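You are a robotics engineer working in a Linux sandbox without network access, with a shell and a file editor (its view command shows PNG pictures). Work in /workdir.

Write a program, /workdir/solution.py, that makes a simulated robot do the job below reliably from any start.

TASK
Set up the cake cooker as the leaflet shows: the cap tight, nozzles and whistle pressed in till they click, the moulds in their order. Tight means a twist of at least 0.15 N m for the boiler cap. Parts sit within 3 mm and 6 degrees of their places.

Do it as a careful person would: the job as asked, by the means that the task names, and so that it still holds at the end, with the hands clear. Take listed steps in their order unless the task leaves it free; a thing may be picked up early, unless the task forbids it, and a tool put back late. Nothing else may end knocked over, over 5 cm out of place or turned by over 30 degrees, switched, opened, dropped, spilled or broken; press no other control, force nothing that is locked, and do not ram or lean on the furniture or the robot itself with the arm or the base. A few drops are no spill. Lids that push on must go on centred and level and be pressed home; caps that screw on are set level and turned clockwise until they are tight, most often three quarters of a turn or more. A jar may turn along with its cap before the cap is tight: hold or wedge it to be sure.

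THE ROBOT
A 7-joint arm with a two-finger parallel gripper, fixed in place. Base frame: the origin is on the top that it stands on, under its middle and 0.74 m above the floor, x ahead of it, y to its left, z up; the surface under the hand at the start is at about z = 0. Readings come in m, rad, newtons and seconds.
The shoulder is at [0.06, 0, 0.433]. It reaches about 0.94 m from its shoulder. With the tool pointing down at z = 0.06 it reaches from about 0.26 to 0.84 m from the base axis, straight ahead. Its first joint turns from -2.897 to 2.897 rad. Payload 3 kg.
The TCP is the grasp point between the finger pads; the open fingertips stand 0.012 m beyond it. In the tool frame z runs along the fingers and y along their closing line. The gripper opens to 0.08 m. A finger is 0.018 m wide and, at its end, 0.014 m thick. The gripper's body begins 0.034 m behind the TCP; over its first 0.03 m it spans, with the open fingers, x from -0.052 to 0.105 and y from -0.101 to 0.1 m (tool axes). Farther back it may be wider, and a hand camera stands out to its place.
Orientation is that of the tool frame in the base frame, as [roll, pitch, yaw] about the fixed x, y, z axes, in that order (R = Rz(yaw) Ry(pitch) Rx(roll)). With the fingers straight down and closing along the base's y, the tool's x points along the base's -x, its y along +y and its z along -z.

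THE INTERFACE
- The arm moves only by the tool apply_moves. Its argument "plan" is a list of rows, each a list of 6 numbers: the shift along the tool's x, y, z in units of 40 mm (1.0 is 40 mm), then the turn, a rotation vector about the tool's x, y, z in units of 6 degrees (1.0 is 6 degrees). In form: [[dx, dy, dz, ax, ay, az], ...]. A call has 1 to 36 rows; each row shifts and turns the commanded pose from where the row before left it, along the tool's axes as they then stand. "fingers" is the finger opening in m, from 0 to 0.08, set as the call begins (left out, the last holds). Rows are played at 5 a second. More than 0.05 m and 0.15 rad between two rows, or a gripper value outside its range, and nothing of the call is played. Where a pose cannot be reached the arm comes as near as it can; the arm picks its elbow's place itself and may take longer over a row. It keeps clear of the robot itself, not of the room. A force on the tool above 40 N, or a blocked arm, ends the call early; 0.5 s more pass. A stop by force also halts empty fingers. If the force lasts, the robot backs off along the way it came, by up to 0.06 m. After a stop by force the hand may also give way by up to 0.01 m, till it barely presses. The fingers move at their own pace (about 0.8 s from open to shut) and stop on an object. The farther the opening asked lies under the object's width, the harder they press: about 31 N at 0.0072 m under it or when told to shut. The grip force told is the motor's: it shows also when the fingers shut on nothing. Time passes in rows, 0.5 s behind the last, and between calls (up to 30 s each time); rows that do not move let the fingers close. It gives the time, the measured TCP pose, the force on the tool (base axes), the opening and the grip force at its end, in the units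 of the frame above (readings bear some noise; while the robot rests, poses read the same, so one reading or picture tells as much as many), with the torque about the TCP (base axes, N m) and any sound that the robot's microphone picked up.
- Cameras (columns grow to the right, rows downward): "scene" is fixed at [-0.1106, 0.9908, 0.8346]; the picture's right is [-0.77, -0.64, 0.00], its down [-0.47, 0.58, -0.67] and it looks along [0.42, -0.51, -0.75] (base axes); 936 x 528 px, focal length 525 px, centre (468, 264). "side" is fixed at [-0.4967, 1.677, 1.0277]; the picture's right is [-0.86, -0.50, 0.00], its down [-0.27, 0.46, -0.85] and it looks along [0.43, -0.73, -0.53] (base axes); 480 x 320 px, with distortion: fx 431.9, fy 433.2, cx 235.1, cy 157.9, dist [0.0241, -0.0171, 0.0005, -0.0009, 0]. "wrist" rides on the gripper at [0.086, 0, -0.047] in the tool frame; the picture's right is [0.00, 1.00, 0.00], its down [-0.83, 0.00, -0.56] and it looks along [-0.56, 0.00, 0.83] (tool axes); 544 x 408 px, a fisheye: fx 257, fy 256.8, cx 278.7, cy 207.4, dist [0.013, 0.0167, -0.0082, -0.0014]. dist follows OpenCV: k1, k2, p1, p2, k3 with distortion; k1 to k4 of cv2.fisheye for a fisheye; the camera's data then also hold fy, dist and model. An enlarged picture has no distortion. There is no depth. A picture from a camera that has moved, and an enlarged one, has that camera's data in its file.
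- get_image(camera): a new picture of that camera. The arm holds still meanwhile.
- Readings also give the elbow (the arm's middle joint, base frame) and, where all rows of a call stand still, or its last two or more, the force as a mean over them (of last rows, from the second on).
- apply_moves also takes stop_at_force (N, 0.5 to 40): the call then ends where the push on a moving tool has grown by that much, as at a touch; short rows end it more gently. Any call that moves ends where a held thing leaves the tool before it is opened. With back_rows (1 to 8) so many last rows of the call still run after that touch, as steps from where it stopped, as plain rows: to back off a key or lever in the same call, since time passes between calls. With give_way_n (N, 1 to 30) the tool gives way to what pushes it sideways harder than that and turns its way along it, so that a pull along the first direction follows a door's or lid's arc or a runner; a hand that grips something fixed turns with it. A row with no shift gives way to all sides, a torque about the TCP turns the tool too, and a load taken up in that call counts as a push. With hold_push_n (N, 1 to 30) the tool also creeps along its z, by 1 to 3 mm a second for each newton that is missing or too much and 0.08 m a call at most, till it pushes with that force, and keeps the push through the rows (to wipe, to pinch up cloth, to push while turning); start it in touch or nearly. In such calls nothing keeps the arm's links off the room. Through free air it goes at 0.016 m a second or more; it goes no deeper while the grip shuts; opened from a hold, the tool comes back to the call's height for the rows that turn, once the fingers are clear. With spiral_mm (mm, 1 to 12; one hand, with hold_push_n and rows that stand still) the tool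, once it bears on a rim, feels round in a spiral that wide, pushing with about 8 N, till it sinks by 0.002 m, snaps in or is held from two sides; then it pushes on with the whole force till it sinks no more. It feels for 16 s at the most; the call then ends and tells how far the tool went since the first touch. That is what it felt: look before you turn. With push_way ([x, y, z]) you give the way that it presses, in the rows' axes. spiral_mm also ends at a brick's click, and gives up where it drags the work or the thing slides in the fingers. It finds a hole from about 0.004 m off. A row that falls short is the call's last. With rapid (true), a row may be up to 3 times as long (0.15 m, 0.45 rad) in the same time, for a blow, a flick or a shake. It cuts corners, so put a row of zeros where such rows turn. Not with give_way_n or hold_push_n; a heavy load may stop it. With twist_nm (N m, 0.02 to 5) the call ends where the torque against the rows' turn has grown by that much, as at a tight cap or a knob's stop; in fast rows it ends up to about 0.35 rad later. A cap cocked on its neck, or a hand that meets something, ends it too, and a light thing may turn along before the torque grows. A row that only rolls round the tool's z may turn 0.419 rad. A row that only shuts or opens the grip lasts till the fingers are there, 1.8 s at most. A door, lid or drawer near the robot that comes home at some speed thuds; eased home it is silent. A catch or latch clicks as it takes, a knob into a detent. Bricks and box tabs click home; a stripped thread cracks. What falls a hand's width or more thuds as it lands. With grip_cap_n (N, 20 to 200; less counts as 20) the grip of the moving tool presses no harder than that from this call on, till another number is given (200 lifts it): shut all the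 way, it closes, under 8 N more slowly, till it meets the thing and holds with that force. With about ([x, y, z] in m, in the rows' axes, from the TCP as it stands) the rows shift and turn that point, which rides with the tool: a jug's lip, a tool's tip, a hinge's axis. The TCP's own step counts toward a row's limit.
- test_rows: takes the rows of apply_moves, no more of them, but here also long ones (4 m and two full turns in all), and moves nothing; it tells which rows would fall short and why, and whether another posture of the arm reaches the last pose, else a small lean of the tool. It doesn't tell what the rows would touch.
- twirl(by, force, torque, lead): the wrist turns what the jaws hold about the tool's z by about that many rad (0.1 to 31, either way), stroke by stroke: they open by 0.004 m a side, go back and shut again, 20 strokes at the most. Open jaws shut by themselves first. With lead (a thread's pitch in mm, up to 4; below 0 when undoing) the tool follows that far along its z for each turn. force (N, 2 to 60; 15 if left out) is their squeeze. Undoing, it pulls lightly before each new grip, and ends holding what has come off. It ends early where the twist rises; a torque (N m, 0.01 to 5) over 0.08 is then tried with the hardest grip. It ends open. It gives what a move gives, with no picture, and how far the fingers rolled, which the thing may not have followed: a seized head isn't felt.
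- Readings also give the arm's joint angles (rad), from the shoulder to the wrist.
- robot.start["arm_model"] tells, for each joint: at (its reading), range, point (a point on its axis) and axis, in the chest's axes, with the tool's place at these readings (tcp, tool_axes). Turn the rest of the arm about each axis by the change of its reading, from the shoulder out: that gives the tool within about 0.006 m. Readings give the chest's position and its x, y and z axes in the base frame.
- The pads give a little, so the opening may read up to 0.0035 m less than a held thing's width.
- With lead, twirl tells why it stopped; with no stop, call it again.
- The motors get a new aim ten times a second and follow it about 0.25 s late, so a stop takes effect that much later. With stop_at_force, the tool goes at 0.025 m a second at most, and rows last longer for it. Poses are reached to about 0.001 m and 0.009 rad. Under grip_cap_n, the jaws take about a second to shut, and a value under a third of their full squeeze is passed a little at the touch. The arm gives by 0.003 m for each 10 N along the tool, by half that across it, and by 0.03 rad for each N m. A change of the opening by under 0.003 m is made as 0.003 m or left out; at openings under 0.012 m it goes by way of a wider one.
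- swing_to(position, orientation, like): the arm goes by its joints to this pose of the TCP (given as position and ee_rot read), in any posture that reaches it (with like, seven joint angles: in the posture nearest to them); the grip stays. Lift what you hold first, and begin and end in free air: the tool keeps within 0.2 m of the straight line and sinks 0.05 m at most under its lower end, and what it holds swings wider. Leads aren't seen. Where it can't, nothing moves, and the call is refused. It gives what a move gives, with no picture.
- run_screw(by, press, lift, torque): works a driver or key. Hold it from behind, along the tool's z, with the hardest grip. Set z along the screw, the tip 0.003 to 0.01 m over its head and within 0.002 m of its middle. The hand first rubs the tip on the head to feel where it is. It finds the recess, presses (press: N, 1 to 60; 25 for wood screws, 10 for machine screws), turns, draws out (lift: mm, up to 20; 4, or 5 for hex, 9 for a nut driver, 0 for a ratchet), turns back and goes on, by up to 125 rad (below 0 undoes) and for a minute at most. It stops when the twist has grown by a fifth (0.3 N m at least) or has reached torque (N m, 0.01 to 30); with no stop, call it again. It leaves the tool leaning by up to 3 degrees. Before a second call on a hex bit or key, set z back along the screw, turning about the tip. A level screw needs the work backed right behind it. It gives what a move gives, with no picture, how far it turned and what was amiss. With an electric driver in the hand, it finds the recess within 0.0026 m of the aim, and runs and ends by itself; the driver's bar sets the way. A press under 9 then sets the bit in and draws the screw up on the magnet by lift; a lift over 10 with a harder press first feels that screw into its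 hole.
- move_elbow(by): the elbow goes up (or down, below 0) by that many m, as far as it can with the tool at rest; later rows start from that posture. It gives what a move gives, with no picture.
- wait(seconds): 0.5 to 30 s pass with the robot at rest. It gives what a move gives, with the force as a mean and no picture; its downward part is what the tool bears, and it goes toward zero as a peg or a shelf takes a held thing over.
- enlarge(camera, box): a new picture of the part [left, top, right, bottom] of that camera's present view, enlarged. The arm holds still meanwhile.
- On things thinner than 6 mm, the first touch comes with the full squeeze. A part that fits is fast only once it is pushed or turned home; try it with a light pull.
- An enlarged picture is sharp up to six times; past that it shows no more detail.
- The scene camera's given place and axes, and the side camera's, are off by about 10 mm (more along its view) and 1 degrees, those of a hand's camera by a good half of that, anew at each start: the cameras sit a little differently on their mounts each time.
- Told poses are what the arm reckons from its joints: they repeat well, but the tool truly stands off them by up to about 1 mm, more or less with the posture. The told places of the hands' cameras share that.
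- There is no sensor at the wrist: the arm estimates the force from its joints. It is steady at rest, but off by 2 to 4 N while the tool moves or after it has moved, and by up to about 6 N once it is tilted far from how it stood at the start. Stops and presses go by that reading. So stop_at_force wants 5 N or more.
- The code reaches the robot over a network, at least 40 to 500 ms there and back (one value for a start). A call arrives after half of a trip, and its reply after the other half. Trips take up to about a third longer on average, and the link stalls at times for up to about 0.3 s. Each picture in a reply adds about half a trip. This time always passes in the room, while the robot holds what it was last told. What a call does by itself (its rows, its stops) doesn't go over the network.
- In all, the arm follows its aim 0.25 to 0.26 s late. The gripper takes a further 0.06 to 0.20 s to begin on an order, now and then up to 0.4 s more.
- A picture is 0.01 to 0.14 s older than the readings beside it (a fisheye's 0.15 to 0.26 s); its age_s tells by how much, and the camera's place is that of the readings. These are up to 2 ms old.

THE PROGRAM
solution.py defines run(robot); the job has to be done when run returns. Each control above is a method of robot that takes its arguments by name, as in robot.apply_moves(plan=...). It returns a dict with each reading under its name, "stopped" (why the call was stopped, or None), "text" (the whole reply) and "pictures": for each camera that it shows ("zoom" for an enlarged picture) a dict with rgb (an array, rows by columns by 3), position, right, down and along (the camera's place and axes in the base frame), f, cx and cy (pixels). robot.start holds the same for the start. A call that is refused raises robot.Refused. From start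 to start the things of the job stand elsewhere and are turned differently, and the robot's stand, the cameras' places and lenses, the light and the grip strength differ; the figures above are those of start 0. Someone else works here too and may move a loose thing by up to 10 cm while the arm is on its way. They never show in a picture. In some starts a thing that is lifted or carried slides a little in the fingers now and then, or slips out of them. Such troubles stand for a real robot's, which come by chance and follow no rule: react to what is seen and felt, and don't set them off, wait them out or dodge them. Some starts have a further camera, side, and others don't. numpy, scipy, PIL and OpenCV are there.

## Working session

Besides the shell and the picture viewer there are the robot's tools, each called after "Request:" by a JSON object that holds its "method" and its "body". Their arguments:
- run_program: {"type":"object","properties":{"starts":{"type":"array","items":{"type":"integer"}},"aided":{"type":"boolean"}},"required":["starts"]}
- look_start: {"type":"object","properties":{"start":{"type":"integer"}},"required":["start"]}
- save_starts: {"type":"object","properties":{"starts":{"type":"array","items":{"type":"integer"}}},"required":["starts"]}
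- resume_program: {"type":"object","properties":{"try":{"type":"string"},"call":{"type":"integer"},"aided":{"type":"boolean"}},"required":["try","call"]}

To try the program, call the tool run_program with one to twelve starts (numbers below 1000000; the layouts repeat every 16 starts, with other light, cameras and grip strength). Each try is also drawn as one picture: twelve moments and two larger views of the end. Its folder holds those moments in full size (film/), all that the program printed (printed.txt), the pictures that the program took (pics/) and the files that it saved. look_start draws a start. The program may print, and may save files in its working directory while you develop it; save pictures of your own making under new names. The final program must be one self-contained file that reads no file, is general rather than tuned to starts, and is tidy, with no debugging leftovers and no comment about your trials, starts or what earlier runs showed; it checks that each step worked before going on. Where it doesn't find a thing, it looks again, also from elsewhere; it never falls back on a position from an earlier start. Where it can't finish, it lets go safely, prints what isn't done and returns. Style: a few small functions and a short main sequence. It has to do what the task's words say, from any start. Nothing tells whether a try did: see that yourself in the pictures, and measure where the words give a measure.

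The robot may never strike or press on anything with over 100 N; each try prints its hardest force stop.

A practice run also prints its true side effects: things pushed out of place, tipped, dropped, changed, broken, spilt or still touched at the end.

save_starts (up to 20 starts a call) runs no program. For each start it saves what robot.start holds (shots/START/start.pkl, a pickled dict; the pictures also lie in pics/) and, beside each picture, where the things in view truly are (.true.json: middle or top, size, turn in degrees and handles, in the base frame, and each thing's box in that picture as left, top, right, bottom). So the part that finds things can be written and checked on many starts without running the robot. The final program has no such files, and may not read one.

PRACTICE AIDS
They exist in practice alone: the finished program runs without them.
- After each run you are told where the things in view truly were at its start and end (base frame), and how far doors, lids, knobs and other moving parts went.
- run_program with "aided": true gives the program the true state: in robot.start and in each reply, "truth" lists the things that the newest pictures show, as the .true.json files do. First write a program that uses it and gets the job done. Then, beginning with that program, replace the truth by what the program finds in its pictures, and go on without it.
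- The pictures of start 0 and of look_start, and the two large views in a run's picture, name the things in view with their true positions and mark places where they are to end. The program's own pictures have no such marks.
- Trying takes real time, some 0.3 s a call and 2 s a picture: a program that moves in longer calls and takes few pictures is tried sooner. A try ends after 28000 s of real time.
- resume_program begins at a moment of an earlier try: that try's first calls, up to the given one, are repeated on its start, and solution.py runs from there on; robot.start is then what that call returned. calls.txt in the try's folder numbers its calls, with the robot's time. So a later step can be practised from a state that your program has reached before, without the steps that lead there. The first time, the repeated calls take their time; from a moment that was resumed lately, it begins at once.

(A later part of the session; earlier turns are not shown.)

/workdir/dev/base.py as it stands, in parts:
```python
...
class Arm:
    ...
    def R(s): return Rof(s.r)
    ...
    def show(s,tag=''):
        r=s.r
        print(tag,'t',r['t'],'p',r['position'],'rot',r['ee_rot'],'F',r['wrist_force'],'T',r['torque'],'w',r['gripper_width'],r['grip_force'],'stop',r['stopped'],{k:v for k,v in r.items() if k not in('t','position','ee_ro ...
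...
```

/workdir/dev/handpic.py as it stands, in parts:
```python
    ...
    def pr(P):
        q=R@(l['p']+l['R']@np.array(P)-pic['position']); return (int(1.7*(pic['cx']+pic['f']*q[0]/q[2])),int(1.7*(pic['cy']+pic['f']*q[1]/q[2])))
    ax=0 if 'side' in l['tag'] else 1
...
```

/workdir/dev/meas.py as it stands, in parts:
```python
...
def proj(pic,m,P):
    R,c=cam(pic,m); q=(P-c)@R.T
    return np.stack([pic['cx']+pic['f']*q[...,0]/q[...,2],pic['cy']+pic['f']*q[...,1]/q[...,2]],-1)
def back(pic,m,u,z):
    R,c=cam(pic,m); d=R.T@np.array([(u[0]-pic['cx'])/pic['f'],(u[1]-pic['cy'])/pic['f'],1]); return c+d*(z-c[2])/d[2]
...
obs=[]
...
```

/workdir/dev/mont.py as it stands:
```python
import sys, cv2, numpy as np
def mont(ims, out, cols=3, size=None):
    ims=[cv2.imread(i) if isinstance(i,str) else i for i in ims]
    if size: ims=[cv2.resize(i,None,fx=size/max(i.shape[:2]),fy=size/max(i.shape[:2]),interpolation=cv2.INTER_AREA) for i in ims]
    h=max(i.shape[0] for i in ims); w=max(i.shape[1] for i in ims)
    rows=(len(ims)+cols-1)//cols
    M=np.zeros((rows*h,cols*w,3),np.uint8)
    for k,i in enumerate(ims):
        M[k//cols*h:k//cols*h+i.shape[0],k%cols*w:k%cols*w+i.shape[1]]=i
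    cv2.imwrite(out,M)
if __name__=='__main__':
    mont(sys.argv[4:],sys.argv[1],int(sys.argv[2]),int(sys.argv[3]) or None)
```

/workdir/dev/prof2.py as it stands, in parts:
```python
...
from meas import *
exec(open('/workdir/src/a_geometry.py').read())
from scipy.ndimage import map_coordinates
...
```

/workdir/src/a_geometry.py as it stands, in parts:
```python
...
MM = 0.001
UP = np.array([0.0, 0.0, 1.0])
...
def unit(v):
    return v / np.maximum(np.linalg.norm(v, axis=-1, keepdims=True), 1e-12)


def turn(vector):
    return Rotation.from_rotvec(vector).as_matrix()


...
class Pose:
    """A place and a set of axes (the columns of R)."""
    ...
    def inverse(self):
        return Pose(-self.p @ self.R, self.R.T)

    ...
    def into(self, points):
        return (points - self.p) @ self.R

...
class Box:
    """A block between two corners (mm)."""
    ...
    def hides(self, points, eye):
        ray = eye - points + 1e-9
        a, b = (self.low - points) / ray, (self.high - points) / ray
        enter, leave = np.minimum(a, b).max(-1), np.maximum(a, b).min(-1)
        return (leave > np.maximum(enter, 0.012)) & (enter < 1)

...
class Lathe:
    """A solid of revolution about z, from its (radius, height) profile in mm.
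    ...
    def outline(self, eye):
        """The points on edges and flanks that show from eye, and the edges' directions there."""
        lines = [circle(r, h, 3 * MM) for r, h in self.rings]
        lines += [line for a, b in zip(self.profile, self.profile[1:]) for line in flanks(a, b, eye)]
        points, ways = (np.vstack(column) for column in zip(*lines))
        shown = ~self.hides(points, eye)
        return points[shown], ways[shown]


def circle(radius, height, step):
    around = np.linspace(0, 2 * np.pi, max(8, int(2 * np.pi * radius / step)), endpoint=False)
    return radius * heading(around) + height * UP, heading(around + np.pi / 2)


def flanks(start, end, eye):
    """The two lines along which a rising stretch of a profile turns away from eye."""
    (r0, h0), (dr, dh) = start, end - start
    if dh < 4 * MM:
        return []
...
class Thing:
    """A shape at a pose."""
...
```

```bash
cd /workdir; cat > dev/warp.py <<'EOF'
import sys; sys.path.insert(0,'/workdir/dev')
from meas import *
from mont import mont
D=pickle.load(open('/workdir/runs/006_start16/survey.pkl','rb'))
ims=[v['zoom']['rgb'][:,:,::-1] for v in D['views']]
# calibrate on holes
S=np.array([[0.238,0.485],[0.238,0.41],[0.238,0.335],[0.316,0.495],[0.316,0.415],[0.3145,0.33]]); obs=[]
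for v in D['views']:
    pic=v['zoom']; g=cv2.cvtColor(pic['rgb'],cv2.COLOR_RGB2GRAY)
    n,lab,st,ce=cv2.connectedComponentsWithStats((g<60).astype(np.uint8))
    for k in range(1,n):
        if st[k,4]<40 or st[k,4]<0.6*st[k,2]*st[k,3]: continue
        P=back(pic,np.zeros(6),ce[k],0.098); d=np.linalg.norm(S-P[:2],axis=1)
        if d.min()<0.015: obs.append((pic,d.argmin(),ce[k]))
r=least_squares(lambda m:np.concatenate([(back(p,m,u,0.0983)[:2]-S[k])*1000 for p,k,u in obs]+[m*100]),np.zeros(6),x_scale=0.001); m=r.x; print(len(obs),m*1000,r.fun.std())
def warp(pic,O,ex,ey,w,h,px=0.001):
    X,Y=np.meshgrid(np.arange(w)*px,np.arange(h)*px); P=np.array(O)+X[...,None]*np.array(ex)+Y[...,None]*np.array(ey); u=proj(pic,m,P).astype(np.float32)
    im=cv2.remap(pic['rgb'][:,:,::-1],u[...,0],u[...,1],cv2.INTER_CUBIC)
    for k in range(0,max(w,h),int(round(0.05/px))): im[k:k+1,::4]=(255,0,0); im[::4,k:k+1]=(255,0,0)
    return im
if __name__=='__main__':
    out=[ims[0],ims[2],ims[3]]
    out.append(warp(D['views'][4]['zoom'],[0.51,0.9,0.025],[0,-1,0],[-1,0,0],544,544,0.00075))
    out.append(warp(D['views'][0]['zoom'],[0.5,0.3,0.013],[0,-1,0],[-1,0,0],544,544,0.00075))
    a=np.radians(35)
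    out.append(warp(D['views'][3]['fish'] if 0 else D['views'][3]['zoom'],[0.4805+0.35*np.sin(a),0.654,0.35*np.cos(a)],[0,-1,0],[-np.sin(a),0,-np.cos(a)],544,544,0.001))
    mont(out,'/workdir/dev/m.png',3)
    sc=pickle.load(open('/workdir/shots/0/start.pkl','rb'))['pictures']['scene']
    z=np.zeros(6)
    print('leaflet foot',back(sc,z,(365,280),0),back(sc,z,(489,183),0),'top',back(sc,z,(289,150),.265),back(sc,z,(443,63),.265),'flap',back(sc,z,(307,241),0))
    sc=pickle.load(open('/workdir/shots/12/start.pkl','rb'))['pictures']['scene']
    print('plate',[back(sc,z,u,0.1).round(3) for u in [(587,226),(581,389),(795,413),(761,241)]])
    sc=pickle.load(open('/workdir/shots/4/start.pkl','rb'))['pictures']['scene']
    print('plate',[back(sc,z,u,0.1).round(3) for u in [(561,247),(758,318),(745,296)]])
EOF
python3 dev/warp.py
```

```text
14 [-0.7164423   0.09316417  0.93131698 -3.73378709  1.62153826  1.01366557] 0.5083767460376364
leaflet foot [0.49965278 0.58569664 0.        ] [4.93464808e-01 1.75361962e-01 1.11022302e-16] top [0.63713986 0.59058801 0.265     ] [0.63365267 0.17364306 0.265     ] flap [0.68207795 0.5896825  0.        ]
plate [array([ 0.154, -0.13 ,  0.1  ]), array([0.158, 0.211, 0.1  ]), array([-0.184,  0.2  ,  0.1  ]), array([-0.187, -0.142,  0.1  ])]
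plate [array([0.143, 0.215, 0.1  ]), array([-0.191,  0.223,  0.1  ]), array([-0.165,  0.181,  0.1  ])]
```

View /workdir/dev/m.png

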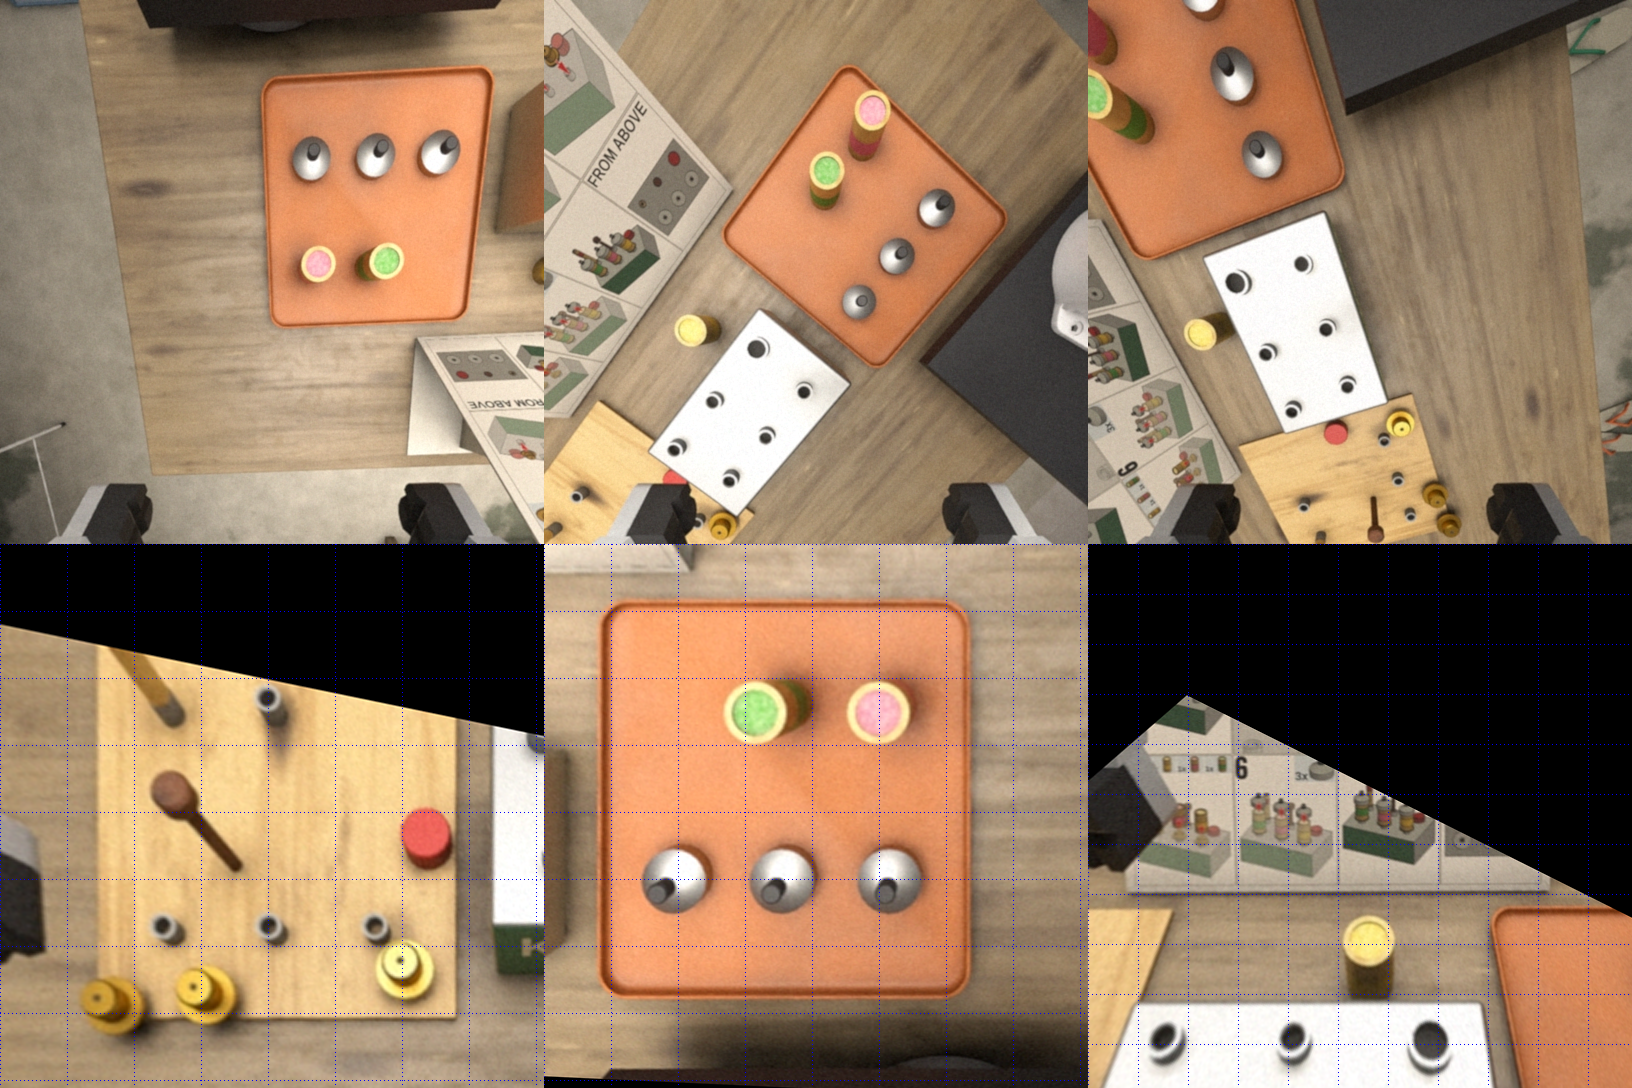

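```bash
cd /workdir; python3 - <<'EOF'
s=open('src/a_geometry.py').read()
s=s.replace('''        shown = ~self.hides(points, eye)
        return points[shown], ways[shown]


def circle''','''        shown = ~self.hides(points, eye)
        return points[shown], ways[shown]

    def patches(self, eye):
        """The painted points that show from eye, and their colours."""
        circles = [circle(r, h, 8 * MM)[0] for r, h, _ in self.paint]
        colours = np.repeat([colour for _, _, colour in self.paint], [len(c) for c in circles])
        points = np.vstack(circles)
        shown = ~self.hides(points, eye)
        return points[shown], colours[shown]


def circle''')
s+='''

class Group:
    """Things that make one rigid shape; paint is a list of (points in mm, colour)."""

    def __init__(self, members, paint=()):
        self.members, self.paint = list(members), paint
        self.middle = self.members[0].middle
        self.reach = max(np.linalg.norm(m.middle - self.middle) + m.shape.reach for m in self.members)

    def distance(self, points):
        return np.min([m.distance(points) for m in self.members], 0)

    def hides(self, points, eye):
        return np.any([m.hides(points, eye) for m in self.members], 0)

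    def outline(self, eye):
        points, ways = (np.vstack(column) for column in zip(*(m.outline(eye) for m in self.members)))
        shown = ~self.hides(points + MM * unit(eye - points), eye)
        return points[shown], ways[shown]

    def patches(self, eye):
        return (np.vstack([points for points, _ in self.paint]) * MM,
                np.repeat([colour for _, colour in self.paint], [len(points) for points, _ in self.paint]))
'''
s=s.replace('''        return (leave > np.maximum(enter, 0.012)) & (enter < 1)''','''        return (leave > np.maximum(enter, MM / np.linalg.norm(ray, axis=-1))) & (enter < 1)''')
open('src/a_geometry.py','w').write(s)
EOF
cat > src/b_shapes.py <<'EOF'


# ---------------------------------------------------------------- what the things look like

RED, GREEN, PINK, YELLOW, BRASS, WOOD, BROWN, DARK, GREY, ORANGE = (1 << bit for bit in range(10))
TINTED = RED | GREEN | PINK | YELLOW | BRASS | WOOD | BROWN | ORANGE


def mould(colour):
    return Lathe([(0, 18), (15, 18), (15, 0), (20, 0), (20, 68), (15, 68), (15, 66), (0, 66)],
                 [(19.9, 0), (20.2, 16), (20.2, 42), (19.9, 68), (15, 68)],
                 [(4, 66, colour), (10, 66, colour), (20.3, 22, colour), (20.3, 36, colour),
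                  (20, 55, WOOD | BRASS | BROWN)])


def socket(outer, inner, chamfer, height, floor):
    mouth = [(inner + chamfer, height), (inner, height - chamfer)][:2 if chamfer else 1]
    return Lathe([(0, 0), (outer, 0), (outer, height), *mouth, (inner, floor), (0, floor)],
                 [(outer, 0), (outer, height), *mouth])


SHAPES = {
    "cap": Lathe([(0, 15), (15.5, 15), (15.5, 0), (18.4, 0), (18.4, 17), (17.4, 18), (0, 18)],
                 [(15.5, 0), (18.4, 0), (18.4, 17), (17.4, 18)],
                 [(6, 18, RED), (13, 18, RED), (18.4, 9, RED | BROWN), (8, 15, RED | BROWN)]),
    "pusher": Lathe([(0, 0), (4.5, 0), (5.5, 1), (5.5, 70), (11, 70), (13, 72), (13, 82), (11, 84), (0, 84)],
                    [(5.5, 0.5), (12.9, 72), (12.9, 82), (11, 84)],
                    [(5.5, h, BROWN) for h in (10, 25, 40, 55)] + [(13, 77, BROWN), (6, 84, BROWN | RED | GREY)]),
    "whistle": Lathe([(0, 0), (5, 0), (6, 1), (6, 18), (9, 18), (9, 100), (0, 100)],
                     [(9, 18), (9.3, 70), (9.3, 88), (9, 100), (5.5, 100.3)],
                     [(9.3, 74, RED), (9.3, 79, RED), (9.3, 84, RED), (9, 45, WOOD | BRASS), (2, 100.3, DARK | GREY)]),
    "nozzle": Lathe([(0, 0), (5, 0), (6, 1), (6, 12), (21.7, 12), (21.7, 15), (14.1, 15), (14.1, 28),
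                     (12.1, 30), (0, 30)],
                    [(6, 1), (21.7, 12), (21.7, 15), (14.1, 15), (14.1, 28), (12.1, 30), (3, 30.3)],
                    [(18, 15, BRASS), (14.1, 22, BRASS), (8, 30, BRASS), (14, 12, BRASS)]),
    "lid": Lathe([(0, 13), (22, 13), (22, 0), (23.8, 0), (23.8, 14), (7.5, 24), (7.5, 35.5), (6, 37), (0, 37)],
                 [(23.8, 0), (23.8, 14), (7.5, 24), (7.5, 35.5)],
                 [(19, 17, GREY), (12, 21.3, GREY), (7.5, 30, DARK), (3, 37, DARK | GREY), (10, 13, GREY | DARK)]),
    "green mould": mould(GREEN),
    "pink mould": mould(PINK),
    "yellow mould": mould(YELLOW),
}
MOULDS = {GREEN: "green mould", PINK: "pink mould", YELLOW: "yellow mould"}
COUNTS = {"nozzle": 3, "lid": 3}

# The tilts (degrees) at which a part can come to rest.
RESTS = {"cap": (0, 90, 180), "pusher": (0, 84, 180), "whistle": (0, 90), "nozzle": (0, 35, 120, 180),
         "lid": (0, 90, 128), **{kind: (0, 90, 180) for kind in MOULDS.values()}}


def member(shape, x=0, y=0, z=0, R=np.eye(3)):
    return Thing("member", shape, Pose(np.array([x, y, z]) * MM, R))


def spread(xs, ys, z):
    return np.array([(x, y, z) for x in xs for y in ys], float)


def around(x, y, z):
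    """Points just outside a rectangle."""
    return np.vstack([spread([-x, x], [-0.6 * y, 0, 0.6 * y], z), spread([-0.6 * x, 0, 0.6 * x], [-y, y], z)])


# The boiler's x runs from left to right as the leaflet shows it, its y to the back.
BOILER_TOP, SOCKET_TOP = 85, 99
NECK, PUSHER_SOCKET, WHISTLE_SOCKET = (80, 44), (-5, 46), (-85, 46)
NOZZLE_SOCKETS = [(-75, -32), (0, -32), (75, -32)]
BOILER = Group([member(Box((-119.5, -74.5, 0), (119.5, 74.5, BOILER_TOP))),
                member(socket(13.9, 10.9, 0, 14, 1), *NECK, BOILER_TOP)]
               + [member(socket(10.9, 6.5, 1.5, 14, 1), *at, BOILER_TOP)
                  for at in [PUSHER_SOCKET, WHISTLE_SOCKET, *NOZZLE_SOCKETS]],
               [(spread([-105, -40, 40, 105], [-60, 5, 62], BOILER_TOP), GREY),
                (around(140, 95, BOILER_TOP), TINTED)])

BOARD = Group([member(Box((-140, -150, 0), (140, 150, 9)))]
              + [member(socket(9.7, 6.5, 1, 16, 0), *at, 9)
                 for at in [(-80, -85), (0, -85), (80, -85), (0, 85), (-80, 85)]])

TRAY = Group([member(Box((-140, -150, 0), (140, 150, 4)))]
             + [member(Box((x - 5, -150, 0), (x + 5, 150, 13))) for x in (-135, 135)]
             + [member(Box((-140, y - 5, 0), (140, y + 5, 13))) for y in (-145, 145)],
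             [(spread([-120, -40, 40, 120], [-130, 0, 130], 4), ORANGE), (around(160, 170, 4), 0xFFFF ^ ORANGE)])

# The leaflet's face leans back from its foot; on the face, x runs to the right and y upwards.
FACE = Pose([0, 0, 0.002], turn([np.radians(62), 0, 0]))
LEAFLET = Group([Thing("member", Box((-210, 0, -3), (210, 300, 0)), FACE),
                 member(Box((-210, 30, 0), (210, 193, 3))), member(Box((-100, 110, 0), (100, 150, 200)))],
                [(FACE.out(spread([-195, -104, 0, 104, 195], [18, 130, 285], 0) * MM) / MM, GREY),
                 (spread([-190, -95, 0, 95, 190], [-20], 0), TINTED),
                 (spread([-235, 235], [10, 50], 0), TINTED)])

ROBOT_STAND = member(Group([member(Box((-195, -150, 0), (160, 222, 100))),
                            member(Box((-205, 140, 0), (-125, 222, 1200)))]))


@functools.cache
def hand_boxes(opening_mm):
    """The gripper in the tool frame: body, rear housing, camera and bracket, wrist, fingers."""
    half = opening_mm / 2
    fixed = [Box((-22, -103, -34), (22, 103, -75)), Box((-32, -103, -75), (32, 108, -125)),
             Box((-53, -18, -43), (-28, 18, -83)), Box((70, -20, -40), (114, 20, -85)),
             Box((30, -8, -62), (75, 8, -100)), Box((-45, -90, -125), (45, 100, -160))]
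    steps = [(12, -8, 9, 14), (-8, -20, 10, 21), (-20, -34, 10.5, 26)]
    return fixed + [Box((-wide, side * half, z0), (wide, side * (half + thick), z1))
                    for side in (-1, 1) for z0, z1, wide, thick in steps]
EOF
cat > src/c_vision.py <<'EOF'


# ---------------------------------------------------------------- pictures

CAMERA = Pose([0.086, 0, -0.047], np.array([[0, 1, 0], [-0.8265, 0, -0.563], [-0.563, 0, 0.8265]]).T)


class Lens:
    """What is learnt about a camera: how it sits off its told place, and its colour cast."""

    def __init__(self):
        self.offset, self.gains = Pose(np.zeros(3), np.eye(3)), np.ones(3, np.float32)

    def balance(self, views):
        """Takes the least warm of the bright pixels for grey."""
        pixels = np.vstack([view.picture["rgb"][::4, ::4].reshape(-1, 3) for view in views]).astype(float)
        pixels = pixels[(pixels.min(1) > 60) & (pixels.max(1) < 250)]
        coolness = pixels[:, 2] / pixels[:, 0]
        low, high = np.percentile(coolness, [85, 97])
        grey = pixels[(coolness >= low) & (coolness <= high)].mean(0)
        self.gains = (grey.mean() / grey).astype(np.float32)


class View:
    """A picture without distortion, with its camera and the gripper's opening (None: no hand in view)."""

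    def __init__(self, picture, lens, opening=None):
        self.picture, self.lens, self.opening = picture, lens, opening
        axes = np.array([picture[name] for name in ("right", "down", "along")]).T
        self.told = Pose(picture["position"], Rotation.from_matrix(axes).as_matrix())
        self.f, self.centre = picture["f"], np.array([picture["cx"], picture["cy"]]) - 0.5
        self.size = np.array(picture["rgb"].shape[1::-1])
        self.smooth = cv2.GaussianBlur(picture["rgb"].astype(np.float32), (0, 0), 0.8)
        self.slants = functools.cache(self.slants)

    @property
    def pose(self):
        return self.told @ self.lens.offset

    @property
    def eye(self):
        return self.pose.p

    def project(self, points):
        q = self.pose.into(points)
        return self.f * q[..., :2] / np.maximum(q[..., 2:], 1e-3) + self.centre

    def rays(self, pixels):
        flat = (pixels - self.centre) / self.f
        return unit(np.concatenate([flat, np.ones_like(flat[..., :1])], -1)) @ self.pose.R.T

    def pixels_per_mm(self, point):
        return self.f * MM / max(self.pose.into(point)[2], 0.02)

    def inside(self, pixels):
        return ((pixels > 3) & (pixels < self.size - 4)).all(-1)

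    def shows(self, points, others=()):
        """Which points are in the picture and behind neither the hand nor one of the others."""
        shown = self.inside(self.project(points))
        if self.opening is not None:
            tool = self.told @ CAMERA.inverse()
            boxes = hand_boxes(round(self.opening / MM))
            for box in boxes[:1] + boxes[6:]:
                shown &= ~box.hides(tool.into(points), tool.into(self.eye))
        for other in others:
            shown &= ~other.hides(points, self.eye)
        return shown

    @functools.cached_property
    def colours(self):
        """For each pixel, the bits of the colour names that it may go by."""
        hue, sat, value = cv2.split(cv2.cvtColor(self.smooth * self.lens.gains / 255, cv2.COLOR_RGB2HSV))
        hue = np.where(hue > 270, hue - 360, hue)
        light = value / np.percentile(value, 70)
        glare = (value > 0.9) & (hue > 35) & (hue < 75) & (sat > 0.1)
        rules = {RED: (hue > -12) & (hue < 14) & (sat > 0.4),
                 GREEN: (hue > 70) & (hue < 160) & (sat > 0.15),
                 PINK: (hue > -50) & (hue < 2) & (sat > 0.12),
                 YELLOW: (hue > 39) & (hue < 68) & (sat > 0.42) | glare & (hue > 46),
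                 BRASS: (hue > 22) & (hue < 68) & (sat > 0.55) | glare & (hue > 43),
                 WOOD: (hue > 20) & (hue < 52) & (sat > 0.2),
                 BROWN: (hue > -10) & (hue < 34) & (sat > 0.25) & (light < 0.8),
                 DARK: (light < 0.5) & ((sat < 0.55) | (light < 0.25)),
                 GREY: (sat < 0.2) & (light > 0.3),
                 ORANGE: (hue > 10) & (hue < 30) & (sat > 0.45)}
        return sum(mask.astype(np.uint16) * np.uint16(bit) for bit, mask in rules.items())

    def slants(self, blur):
        """The direction of edges, as cosine and sine of twice its angle; zero where there is no edge."""
        gx, gy = (cv2.Sobel(self.smooth, cv2.CV_32F, *order, scale=1 / 8) for order in ((1, 0), (0, 1)))
        xx, yy, xy = ((a * b).sum(-1) for a, b in ((gx, gx), (gy, gy), (gx, gy)))
        slant = np.dstack([yy - xx, -2 * xy]) / (xx + yy + 36)[..., None]
        return cv2.GaussianBlur(slant, (0, 0), blur) * np.float32(blur ** 0.5)


def sample(image, pixels, how=cv2.INTER_LINEAR):
    """The image's values at an array of pixels; zero outside."""
    flat = pixels.reshape(-1, 2).astype(np.float32)
    padded = np.resize(flat, (len(flat) // 1024 + 1, 1024, 2))
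    values = cv2.remap(image, padded, None, how).reshape(-1, *image.shape[2:])
    return values[:len(flat)].reshape(pixels.shape[:-1] + image.shape[2:])


def edge_agreement(view, pixels, ways, blur):
    """How well the picture's edges run along the given ways at the given pixels."""
    cosine, sine = np.moveaxis(sample(view.slants(blur), pixels), -1, 0)
    x, y = ways[..., 0], ways[..., 1]
    return (cosine * (x * x - y * y) + sine * 2 * x * y) / (x * x + y * y + 1e-12)


def has_colour(view, pixels, colours):
    return (sample(view.colours, pixels, cv2.INTER_NEAREST) & colours) > 0


# ---------------------------------------------------------------- fitting a model to pictures

def match_edges(view, points, ways, reach):
    """Looks across each model edge for the picture's edge: its offset in pixels, its weight, the normal."""
    pixels = view.project(points)
    along = unit(view.project(points + 1e-4 * ways) - pixels)
    normals = along[:, ::-1] * [1, -1]
    steps = np.arange(-np.ceil(reach) - 1.5, np.ceil(reach) + 1.6, 0.5)
    line = pixels[:, None] + normals[:, None] * steps[:, None]
    shades = sum(sample(view.smooth, line + shift * along[:, None]) for shift in (-1, 0, 1)) / 3
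    slope, steps = np.linalg.norm(shades[:, 2:] - shades[:, :-2], axis=-1), steps[2:-2]
    before, here, after = slope[:, :-2], slope[:, 1:-1], slope[:, 2:]
    aligned = edge_agreement(view, line[:, 2:-2], along[:, None], 0.5) > 0.08
    strength = np.where((here >= before) & (here > after) & aligned, here / (here + 12), 0)
    best = np.argmax(strength * np.exp(-(steps / reach) ** 2), 1)
    a, b, c, weight = (np.take_along_axis(v, best[:, None], 1)[:, 0] for v in (before, here, after, strength))
    offset = steps[best] + 0.25 * (a - c) / np.minimum(a - 2 * b + c, -1e-6)
    return np.where(weight > 0, offset, 0), weight, normals


def edge_equations(thing, view, others, reach_mm):
    """Linear equations, in mm, for the shift and the turn about its middle that bring thing onto the picture."""
    points, ways = thing.outline(view.eye)
    shown = view.shows(points, others)
    points, ways = points[shown], ways[shown]
    scale = view.pixels_per_mm(thing.middle)
    reach = np.clip(reach_mm * scale, 1.5, 30)
    offset, weight, normals = match_edges(view, points, ways, reach)
    pixels = view.project(points)
    slope = np.stack([np.sum((view.project(points + 1e-5 * e) - pixels) * normals, -1) for e in np.eye(3)], -1) * 100
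    rows = np.hstack([slope, np.cross((points - thing.middle) / MM, slope)])
    weight = weight / (1 + (2.5 * offset / reach) ** 2) / max(1.0, 0.15 * scale)
    return rows * weight[:, None], offset * weight


def nudged(thing, step):
    spin = turn(step[3:])
    return thing.at(Pose(thing.middle + spin @ (thing.pose.p - thing.middle) + step[:3] * MM, spin @ thing.pose.R))


FREE = (20, 20, 20, 0.5, 0.5, 0.5)
LEVEL = (20, 20, 20, 1e-5, 1e-5, 0.5)
ON_TABLE = (20, 20, 1e-3, 1e-5, 1e-5, 0.5)


def fit(thing, views, others=(), slack=FREE, reaches=(5, 4, 3, 2, 1.5, 1, 0.7, 0.7)):
    """Moves thing till its outline lies on the pictures' edges; slack is how far (mm, rad) it may be off."""
    prior, moved = np.diag(1 / np.array(slack, float)), np.zeros(6)
    for reach in reaches:
        rows, offsets = zip(*(edge_equations(thing, view, others, reach) for view in views), (prior, -prior @ moved))
        step = np.linalg.lstsq(np.vstack(rows), np.concatenate(offsets), rcond=None)[0]
        thing, moved = nudged(thing, step), moved + step
    return thing


def likeness(thing, view, others=()):
    """How well a picture bears thing out (0 to 1), and the share of thing that it can show."""
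    points, ways = thing.outline(view.eye)
    shown = view.shows(points, others)
    if shown.sum() < 12:
        return 0.0, 0.0
    near = max(1.0, 0.4 * view.pixels_per_mm(thing.middle))
    offset, weight, _ = match_edges(view, points[shown], ways[shown], 1.5 * near)
    score = np.mean(np.minimum(2.5 * weight, 1) * (np.abs(offset) < near))
    if thing.shape.paint:
        spots, colours = thing.shape.patches(thing.pose.into(view.eye))
        spots = thing.pose.out(spots)
        seen = view.shows(spots, others)
        score *= 0.3 + 0.7 * has_colour(view, view.project(spots[seen]), colours[seen]).sum() / max(seen.sum(), 1)
    return score, shown.mean()


def belief(thing, views, others=()):
    """The likeness over all the pictures that show thing."""
    scores, shares = np.array([likeness(thing, view, others) for view in views]).T
    weights = shares ** 2
    return scores @ weights / (weights.sum() + 0.05)


def calibrate(things, views):
    """Finds how the hand camera sits on its mount, from things that it saw from several sides."""
    lens, moved = views[0].lens, np.zeros(6)
    mount_prior = np.diag(1 / np.array([8, 8, 8, 0.015, 0.015, 0.015]))
    thing_prior = np.diag(1 / np.array([20, 20, 0.03, 1e-5, 1e-5, 0.5]))
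    count = len(things) + 1
    for reach in (8, 8, 6, 5, 4, 3, 2, 1.5, 1, 1):
        blocks = [np.kron(np.eye(count)[i], thing_prior if i else mount_prior) for i in range(count)]
        offsets = [-mount_prior @ moved] + [thing_prior[:, 2] * -thing.pose.p[2] / MM for thing in things]
        for (i, thing), view in itertools.product(enumerate(things, 1), views):
            rows, offset = edge_equations(thing, view, [t for t in things if t is not thing], reach)
            about_eye = rows[:, 3:] + np.cross((thing.middle - view.eye) / MM, rows[:, :3])
            by_mount = -np.hstack([rows[:, :3] @ view.pose.R, about_eye @ view.pose.R])
            blocks.append(np.kron(np.eye(count)[0], by_mount) + np.kron(np.eye(count)[i], rows))
            offsets.append(offset)
        step = np.linalg.lstsq(np.vstack(blocks), np.concatenate(offsets), rcond=None)[0].reshape(-1, 6)
        lens.offset, moved = lens.offset @ Pose(step[0, :3] * MM, turn(step[0, 3:])), moved + step[0]
        things = [nudged(thing, s) for thing, s in zip(things, step[1:])]
    return things
EOF
cat > dev/lib.py <<'EOF'
import glob, pickle, json, sys, time, os
sys.path.insert(0,'/workdir/dev')
exec(''.join(open(f).read() for f in sorted(glob.glob('/workdir/src/*.py'))))
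from mont import mont
NAMES={'boiler cap':'cap','cake pusher':'pusher','bamboo whistle':'whistle','steam nozzle':'nozzle','mould lid':'lid','green bamboo mould':'green mould','pink bamboo mould':'pink mould','yellow bamboo mould':'yellow mould'}
RIGS={'cake boiler':('boiler',BOILER),'nozzle board':('board',BOARD),'mould tray':('tray',TRAY),'cake cooker leaflet':('leaflet',LEAFLET)}
def true_things(lists):
    seen={}
    for l in lists:
        for t in l or []: seen[(t['name'],tuple(np.round(t['centre'],2)))]=t
    out=[]
    for t in seen.values():
        c=np.array(t['centre']); Rz=turn(UP*np.radians(t['yaw']))
        if t['name'] in RIGS:
            k,sh=RIGS[t['name']]; p=c*[1,1,0]
            if k=='leaflet': p=p-Rz[:,1]*0.0965
            th=Thing(k,sh,Pose(p,Rz))
        elif t['name'] in NAMES:
            k=NAMES[t['name']]; th=Thing(k,SHAPES[k],Pose(c-SHAPES[k].middle,np.eye(3)))
        else: continue
        th.true_tilt=t['tilt']; out.append(th)
    return out
def draw(view,things,scale=1.0,others=True,col=(255,0,0)):
    im=cv2.resize(view.picture['rgb'][:,:,::-1],None,fx=scale,fy=scale,interpolation=cv2.INTER_CUBIC)
    for t in things:
        p,_=t.outline(view.eye); p=p[view.shows(p,[o for o in things if o is not t] if others else ())]
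        for u in (view.project(p)+0.5)*scale-0.5: cv2.circle(im,(int(u[0]*16),int(u[1]*16)),12,col,-1,cv2.LINE_AA,4)
    return im
def load_survey(f):
    D=pickle.load(open(f,'rb')); lens=Lens(); views=[View(v['zoom'],lens,0.08) for v in D['views']]; lens.balance(views)
    s=int(f.split('start')[1].split('/')[0])%16
    tr=[D['start'].get('truth')]+[v['truth'] for v in D['views']]+[json.load(open(g))['things'] for g in glob.glob(f'/workdir/shots/{s}/pics/*.true.json')]
    return D,views,true_things(tr)
EOF
cat > dev/t1.py <<'EOF'
exec(open('/workdir/dev/lib.py').read())
stats={}
for f in sorted(glob.glob('/workdir/runs/006*/survey.pkl')):
    D,views,T=load_survey(f); t0=time.time()
    rigs=[t for t in T if t.kind in('boiler','board')]
    r2=calibrate(rigs,views); lens=views[0].lens
    print(f[-20:-11],lens.gains.round(2),(lens.offset.p/MM).round(1),np.degrees(Rotation.from_matrix(lens.offset.R).as_rotvec()).round(2),[((b.pose.p-a.pose.p)/MM).round(1).tolist() for a,b in zip(rigs,r2)],round(time.time()-t0,1))
    line=''
    for t in T:
        if t.true_tilt: continue
        o=[x for x in T if x is not t and x.kind not in('board','tray')]
        g=fit(t,views,o,LEVEL if t.kind in SHAPES else ON_TABLE)
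        line+=f'{t.kind[:4]} {np.linalg.norm(g.middle-t.middle)/MM:.1f}/{belief(g,views,o):.2f} '
        for v in views:
            if not g.shape.paint: continue
            sp,c=g.shape.patches(g.pose.into(v.eye)); P=g.pose.out(sp); ok=v.shows(P,o)
            hit=has_colour(v,v.project(P),c); px=sample(v.smooth*lens.gains,v.project(P))
            for s_,c_,h_,o_,p_ in zip(sp,c,hit,ok,px):
                if o_: stats.setdefault((t.kind,int(c_),round(s_[2]/MM) if t.kind in SHAPES else 0),[]).append((h_,*cv2.cvtColor(np.float32([[p_/255]]),cv2.COLOR_RGB2HSV)[0,0]))
    print('   ',line)
for k,v in sorted(stats.items()):
    v=np.array(v); v[:,1]=np.where(v[:,1]>270,v[:,1]-360,v[:,1]); print(k,len(v),v[:,0].mean().round(2),'H',np.percentile(v[:,1],[5,50,95]).round(),'S',np.percentile(v[:,2],[5,50,95]).round(2),'V',np.percentile(v[:,3],[5,50,95]).round(2))
EOF
python3 dev/t1.py
```

```text
6_start16 [0.94 0.99 1.08] [-2.  -0.9 -0.8] [-0.07  0.18 -0.01] [[-0.6, 1.1, -0.0], [-1.0, 2.1, 0.0]] 0.5
    boil 1.3/0.44 gree 1.6/0.53 lid 2.0/0.72 pink 2.7/0.62 lid 1.9/0.69 yell 2.2/0.60 lid 1.6/0.68 push 2.6/0.51 nozz 3.7/0.81 nozz 2.7/0.78 nozz 2.5/0.79 cap 2.1/0.77 whis 2.8/0.28 boar 2.0/0.57 leaf 2.3/0.60 tray 0.9/0.31 
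6_start18 [0.99 0.99 1.02] [ 4.3 -9.1 -1.8] [-1.04 -0.4   0.06] [[0.4, 0.6, -0.0]] 0.3
    boil 0.8/0.26 gree 1.9/0.21 lid 1.4/0.13 pink 4.4/0.20 lid 2.4/0.11 yell 1.7/0.22 lid 10.8/0.19 push 11.1/0.61 nozz 1.6/0.31 cap 1.8/0.30 whis 16.5/0.31 leaf 2.0/0.36 tray 1.9/0.25 
6_start23 [0.95 0.99 1.07] [  2.9 -12.8  -7.2] [-1.57 -0.43 -0.17] [[-1.1, -1.4, 0.0], [0.8, 2.0, -0.0]] 0.5
    boil 0.9/0.37 gree 1.7/0.23 lid 2.9/0.27 pink 0.8/0.24 lid 1.9/0.17 yell 3.0/0.35 lid 6.5/0.17 nozz 11.6/0.83 nozz 11.5/0.79 cap 3.1/0.57 whis 11.0/0.55 leaf 2.0/0.59 tray 0.3/0.21 boar 1.6/0.56 
6_start24 [0.93 0.98 1.1 ] [2.6 1.6 4.9] [ 0.57 -0.02 -0.15] [[-1.7, -0.7, 0.0], [-2.0, -1.1, -0.0]] 0.5
    boil 0.6/0.25 gree 1.5/0.25 lid 2.0/0.26 pink 3.2/0.31 lid 3.5/0.35 yell 0.9/0.27 lid 2.6/0.29 push 11.3/0.26 nozz 2.9/0.47 nozz 6.0/0.30 cap 1.7/0.36 whis 3.5/0.31 boar 1.2/0.37 leaf 3.1/0.52 tray 1.2/0.36 
6_start25 [0.97 1.   1.04] [6.4 6.3 3. ] [ 0.54 -0.37 -0.08] [[-1.4, 2.0, 0.0], [0.8, -1.0, -0.0]] 0.6
    boil 0.6/0.47 gree 3.4/0.40 lid 3.1/0.47 pink 2.9/0.42 lid 3.9/0.59 yell 1.3/0.39 lid 6.1/0.56 nozz 3.3/0.88 nozz 2.3/0.66 nozz 2.2/0.87 cap 1.4/0.56 whis 4.3/0.44 tray 0.4/0.31 leaf 0.9/0.55 boar 1.4/0.60 
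6_start28 [0.99 0.98 1.04] [-6.8 -8.7 -5. ] [-0.99  0.54  0.1 ] [[-1.3, 0.2, -0.0], [2.1, 2.1, -0.0]] 0.5
    boil 0.1/0.33 gree 1.7/0.35 lid 2.1/0.18 pink 2.7/0.28 lid 1.7/0.19 yell 0.4/0.24 lid 5.3/0.21 push 2.5/0.45 nozz 1.3/0.38 cap 4.6/0.71 whis 5.5/0.41 leaf 0.8/0.46 boar 0.8/0.46 tray 0.9/0.31 
6_start29 [0.98 1.01 1.02] [-1.9 -1.4 -3.3] [ 0.04  0.18 -0.19] [[0.8, 0.6, -0.0], [0.2, 2.8, -0.0]] 0.5
    boil 0.5/0.39 gree 3.6/0.51 lid 1.3/0.37 pink 4.2/0.39 lid 0.5/0.30 yell 2.9/0.45 lid 6.2/0.37 push 5.5/0.48 nozz 4.4/0.47 nozz 3.3/0.40 cap 2.7/0.53 whis 2.8/0.21 boar 1.9/0.46 leaf 1.7/0.50 tray 0.8/0.26 
6_start36 [1.   0.99 1.01] [ 6.6  0.2 -4.1] [-0.23 -0.62 -0.05] [[-0.2, 0.7, -0.0], [2.3, 0.8, 0.0]] 0.5
    boil 0.6/0.42 gree 1.8/0.45 lid 1.4/0.43 pink 3.3/0.39 lid 3.4/0.56 yell 1.9/0.49 lid 5.2/0.63 push 5.8/0.55 nozz 5.6/0.42 cap 2.8/0.71 whis 14.4/0.45 leaf 1.9/0.42 boar 1.4/0.39 tray 1.4/0.21 
('boiler', 256, 0) 337 0.99 H [-13. 221. 249.] S [0.02 0.05 0.13] V [0.79 0.98 1.07]
('boiler', 639, 0) 329 0.74 H [21. 32. 42.] S [0.16 0.24 0.61] V [0.28 0.53 0.8 ]
('cap', 1, 18) 455 0.98 H [-1.  1.  7.] S [0.45 0.54 0.65] V [0.6  0.78 0.89]
('cap', 65, 9) 164 0.68 H [ 3. 16. 34.] S [0.3  0.53 0.79] V [0.26 0.47 0.71]
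('green mould', 2, 22) 233 0.08 H [20. 33. 73.] S [0.48 0.59 0.68] V [0.26 0.46 0.68]
('green mould', 2, 36) 224 0.1 H [21. 34. 79.] S [0.43 0.58 0.67] V [0.28 0.49 0.79]
('green mould', 2, 66) 427 0.91 H [ 53. 104. 107.] S [0.33 0.37 0.43] V [0.64 0.76 0.93]
('green mould', 112, 55) 207 0.94 H [22. 34. 57.] S [0.34 0.55 0.67] V [0.4  0.61 0.9 ]
('leaflet', 256, 0) 240 0.98 H [20. 30. 67.] S [0.02 0.06 0.1 ] V [0.37 0.64 0.75]
('leaflet', 639, 0) 249 0.73 H [21. 32. 36.] S [0.12 0.22 0.54] V [0.47 0.57 0.76]
('lid', 128, 30) 363 0.45 H [-70. 208. 257.] S [0.02 0.04 0.21] V [0.16 0.35 0.93]
('lid', 256, 17) 1165 0.72 H [-41.  21. 248.] S [0.02 0.06 0.56] V [0.3  0.56 0.98]
('lid', 256, 21) 642 0.88 H [-62.  31. 252.] S [0.01 0.04 0.39] V [0.23 0.5  1.03]
('lid', 384, 37) 672 0.84 H [-76.  22. 261.] S [0.03 0.06 0.54] V [0.17 0.3  0.71]
('nozzle', 16, 15) 332 0.82 H [34. 42. 59.] S [0.33 0.67 0.8 ] V [0.3  0.71 0.95]
('nozzle', 16, 22) 182 0.95 H [36. 40. 52.] S [0.51 0.78 0.97] V [0.34 0.58 0.93]
('nozzle', 16, 30) 243 0.93 H [37. 43. 68.] S [0.27 0.68 0.86] V [0.45 0.8  0.98]
('pink mould', 4, 22) 197 0.18 H [-6. 19. 35.] S [0.39 0.55 0.62] V [0.41 0.54 0.81]
('pink mould', 4, 36) 189 0.16 H [-5. 22. 38.] S [0.38 0.55 0.62] V [0.45 0.57 0.84]
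('pink mould', 4, 66) 384 0.84 H [-30. -16.  37.] S [0.2  0.32 0.42] V [0.75 0.92 0.99]
('pink mould', 112, 55) 165 0.9 H [10. 31. 40.] S [0.32 0.52 0.64] V [0.48 0.64 0.93]
('pusher', 64, 10) 70 0.71 H [28. 33. 35.] S [0.39 0.5  0.7 ] V [0.24 0.4  0.59]
('pusher', 64, 25) 65 0.72 H [27. 31. 34.] S [0.4  0.54 0.71] V [0.24 0.38 0.6 ]
('pusher', 64, 40) 65 0.72 H [27. 31. 35.] S [0.37 0.52 0.72] V [0.25 0.39 0.61]
('pusher', 64, 55) 47 0.74 H [27. 31. 38.] S [0.36 0.54 0.72] V [0.23 0.35 0.62]
('pusher', 64, 77) 63 0.54 H [22. 30. 37.] S [0.21 0.45 0.68] V [0.25 0.46 0.75]
('pusher', 321, 84) 96 0.57 H [15. 18. 23.] S [0.25 0.38 0.45] V [0.39 0.51 0.58]
('tray', 512, 0) 333 0.99 H [19. 21. 22.] S [0.47 0.56 0.63] V [0.56 0.71 0.89]
('tray', 65023, 0) 294 1.0 H [28. 32. 35.] S [0.16 0.26 0.33] V [0.26 0.51 0.68]
('whistle', 1, 74) 57 0.14 H [13. 24. 37.] S [0.4  0.58 0.8 ] V [0.4  0.51 0.7 ]
('whistle', 1, 79) 57 0.28 H [ 8. 21. 37.] S [0.38 0.59 0.81] V [0.38 0.49 0.69]
('whistle', 1, 84) 57 0.32 H [ 7. 18. 35.] S [0.37 0.58 0.8 ] V [0.37 0.48 0.69]
('whistle', 48, 45) 63 0.97 H [34. 36. 38.] S [0.43 0.56 0.63] V [0.47 0.58 0.72]
('whistle', 384, 100) 80 0.22 H [29. 36. 39.] S [0.12 0.37 0.62] V [0.28 0.35 0.76]
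('yellow mould', 8, 22) 234 0.14 H [19. 35. 42.] S [0.29 0.6  0.83] V [0.28 0.48 0.7 ]
('yellow mould', 8, 36) 235 0.19 H [21. 35. 42.] S [0.32 0.6  0.81] V [0.31 0.5  0.78]
('yellow mould', 8, 66) 487 0.95 H [43. 49. 59.] S [0.33 0.5  0.59] V [0.81 0.93 0.99]
('yellow mould', 112, 55) 221 0.98 H [25. 36. 44.] S [0.3  0.54 0.73] V [0.33 0.55 0.91]
```

```bash
cd /workdir; cat > dev/t2.py <<'EOF'
exec(open('/workdir/dev/lib.py').read())
D,views,T=load_survey('/workdir/runs/006_start18/survey.pkl')
rigs=[t for t in T if t.kind in('boiler','board')]
r2=calibrate(rigs,views)
for v,d in zip(views,D['views']): print(np.array(d['r']['position']),(v.told@CAMERA.inverse()).p.round(4),(View(d['fish'],v.lens).told@CAMERA.inverse()).p.round(4),v.f)
mont([draw(v,r2+[t for t in T if t not in rigs],1.5) for v in views[1:]],'dev/m.png',2)
EOF
python3 dev/t2.py
```

```text
[ 0.4755 -0.0599  0.3799] [ 0.4758 -0.0596  0.3794] [ 0.4758 -0.0596  0.3794] 304.7
[0.4103 0.1932 0.3798] [0.4103 0.1935 0.3792] [0.4103 0.1935 0.3792] 304.7
[0.2725 0.2909 0.3797] [0.272  0.2915 0.3792] [0.272  0.2915 0.3792] 304.7
[0.2441 0.4102 0.38  ] [0.2439 0.4107 0.3794] [0.2439 0.4107 0.3794] 304.7
[0.0716 0.5803 0.38  ] [0.0714 0.5807 0.3797] [0.0714 0.5807 0.3797] 304.7
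```

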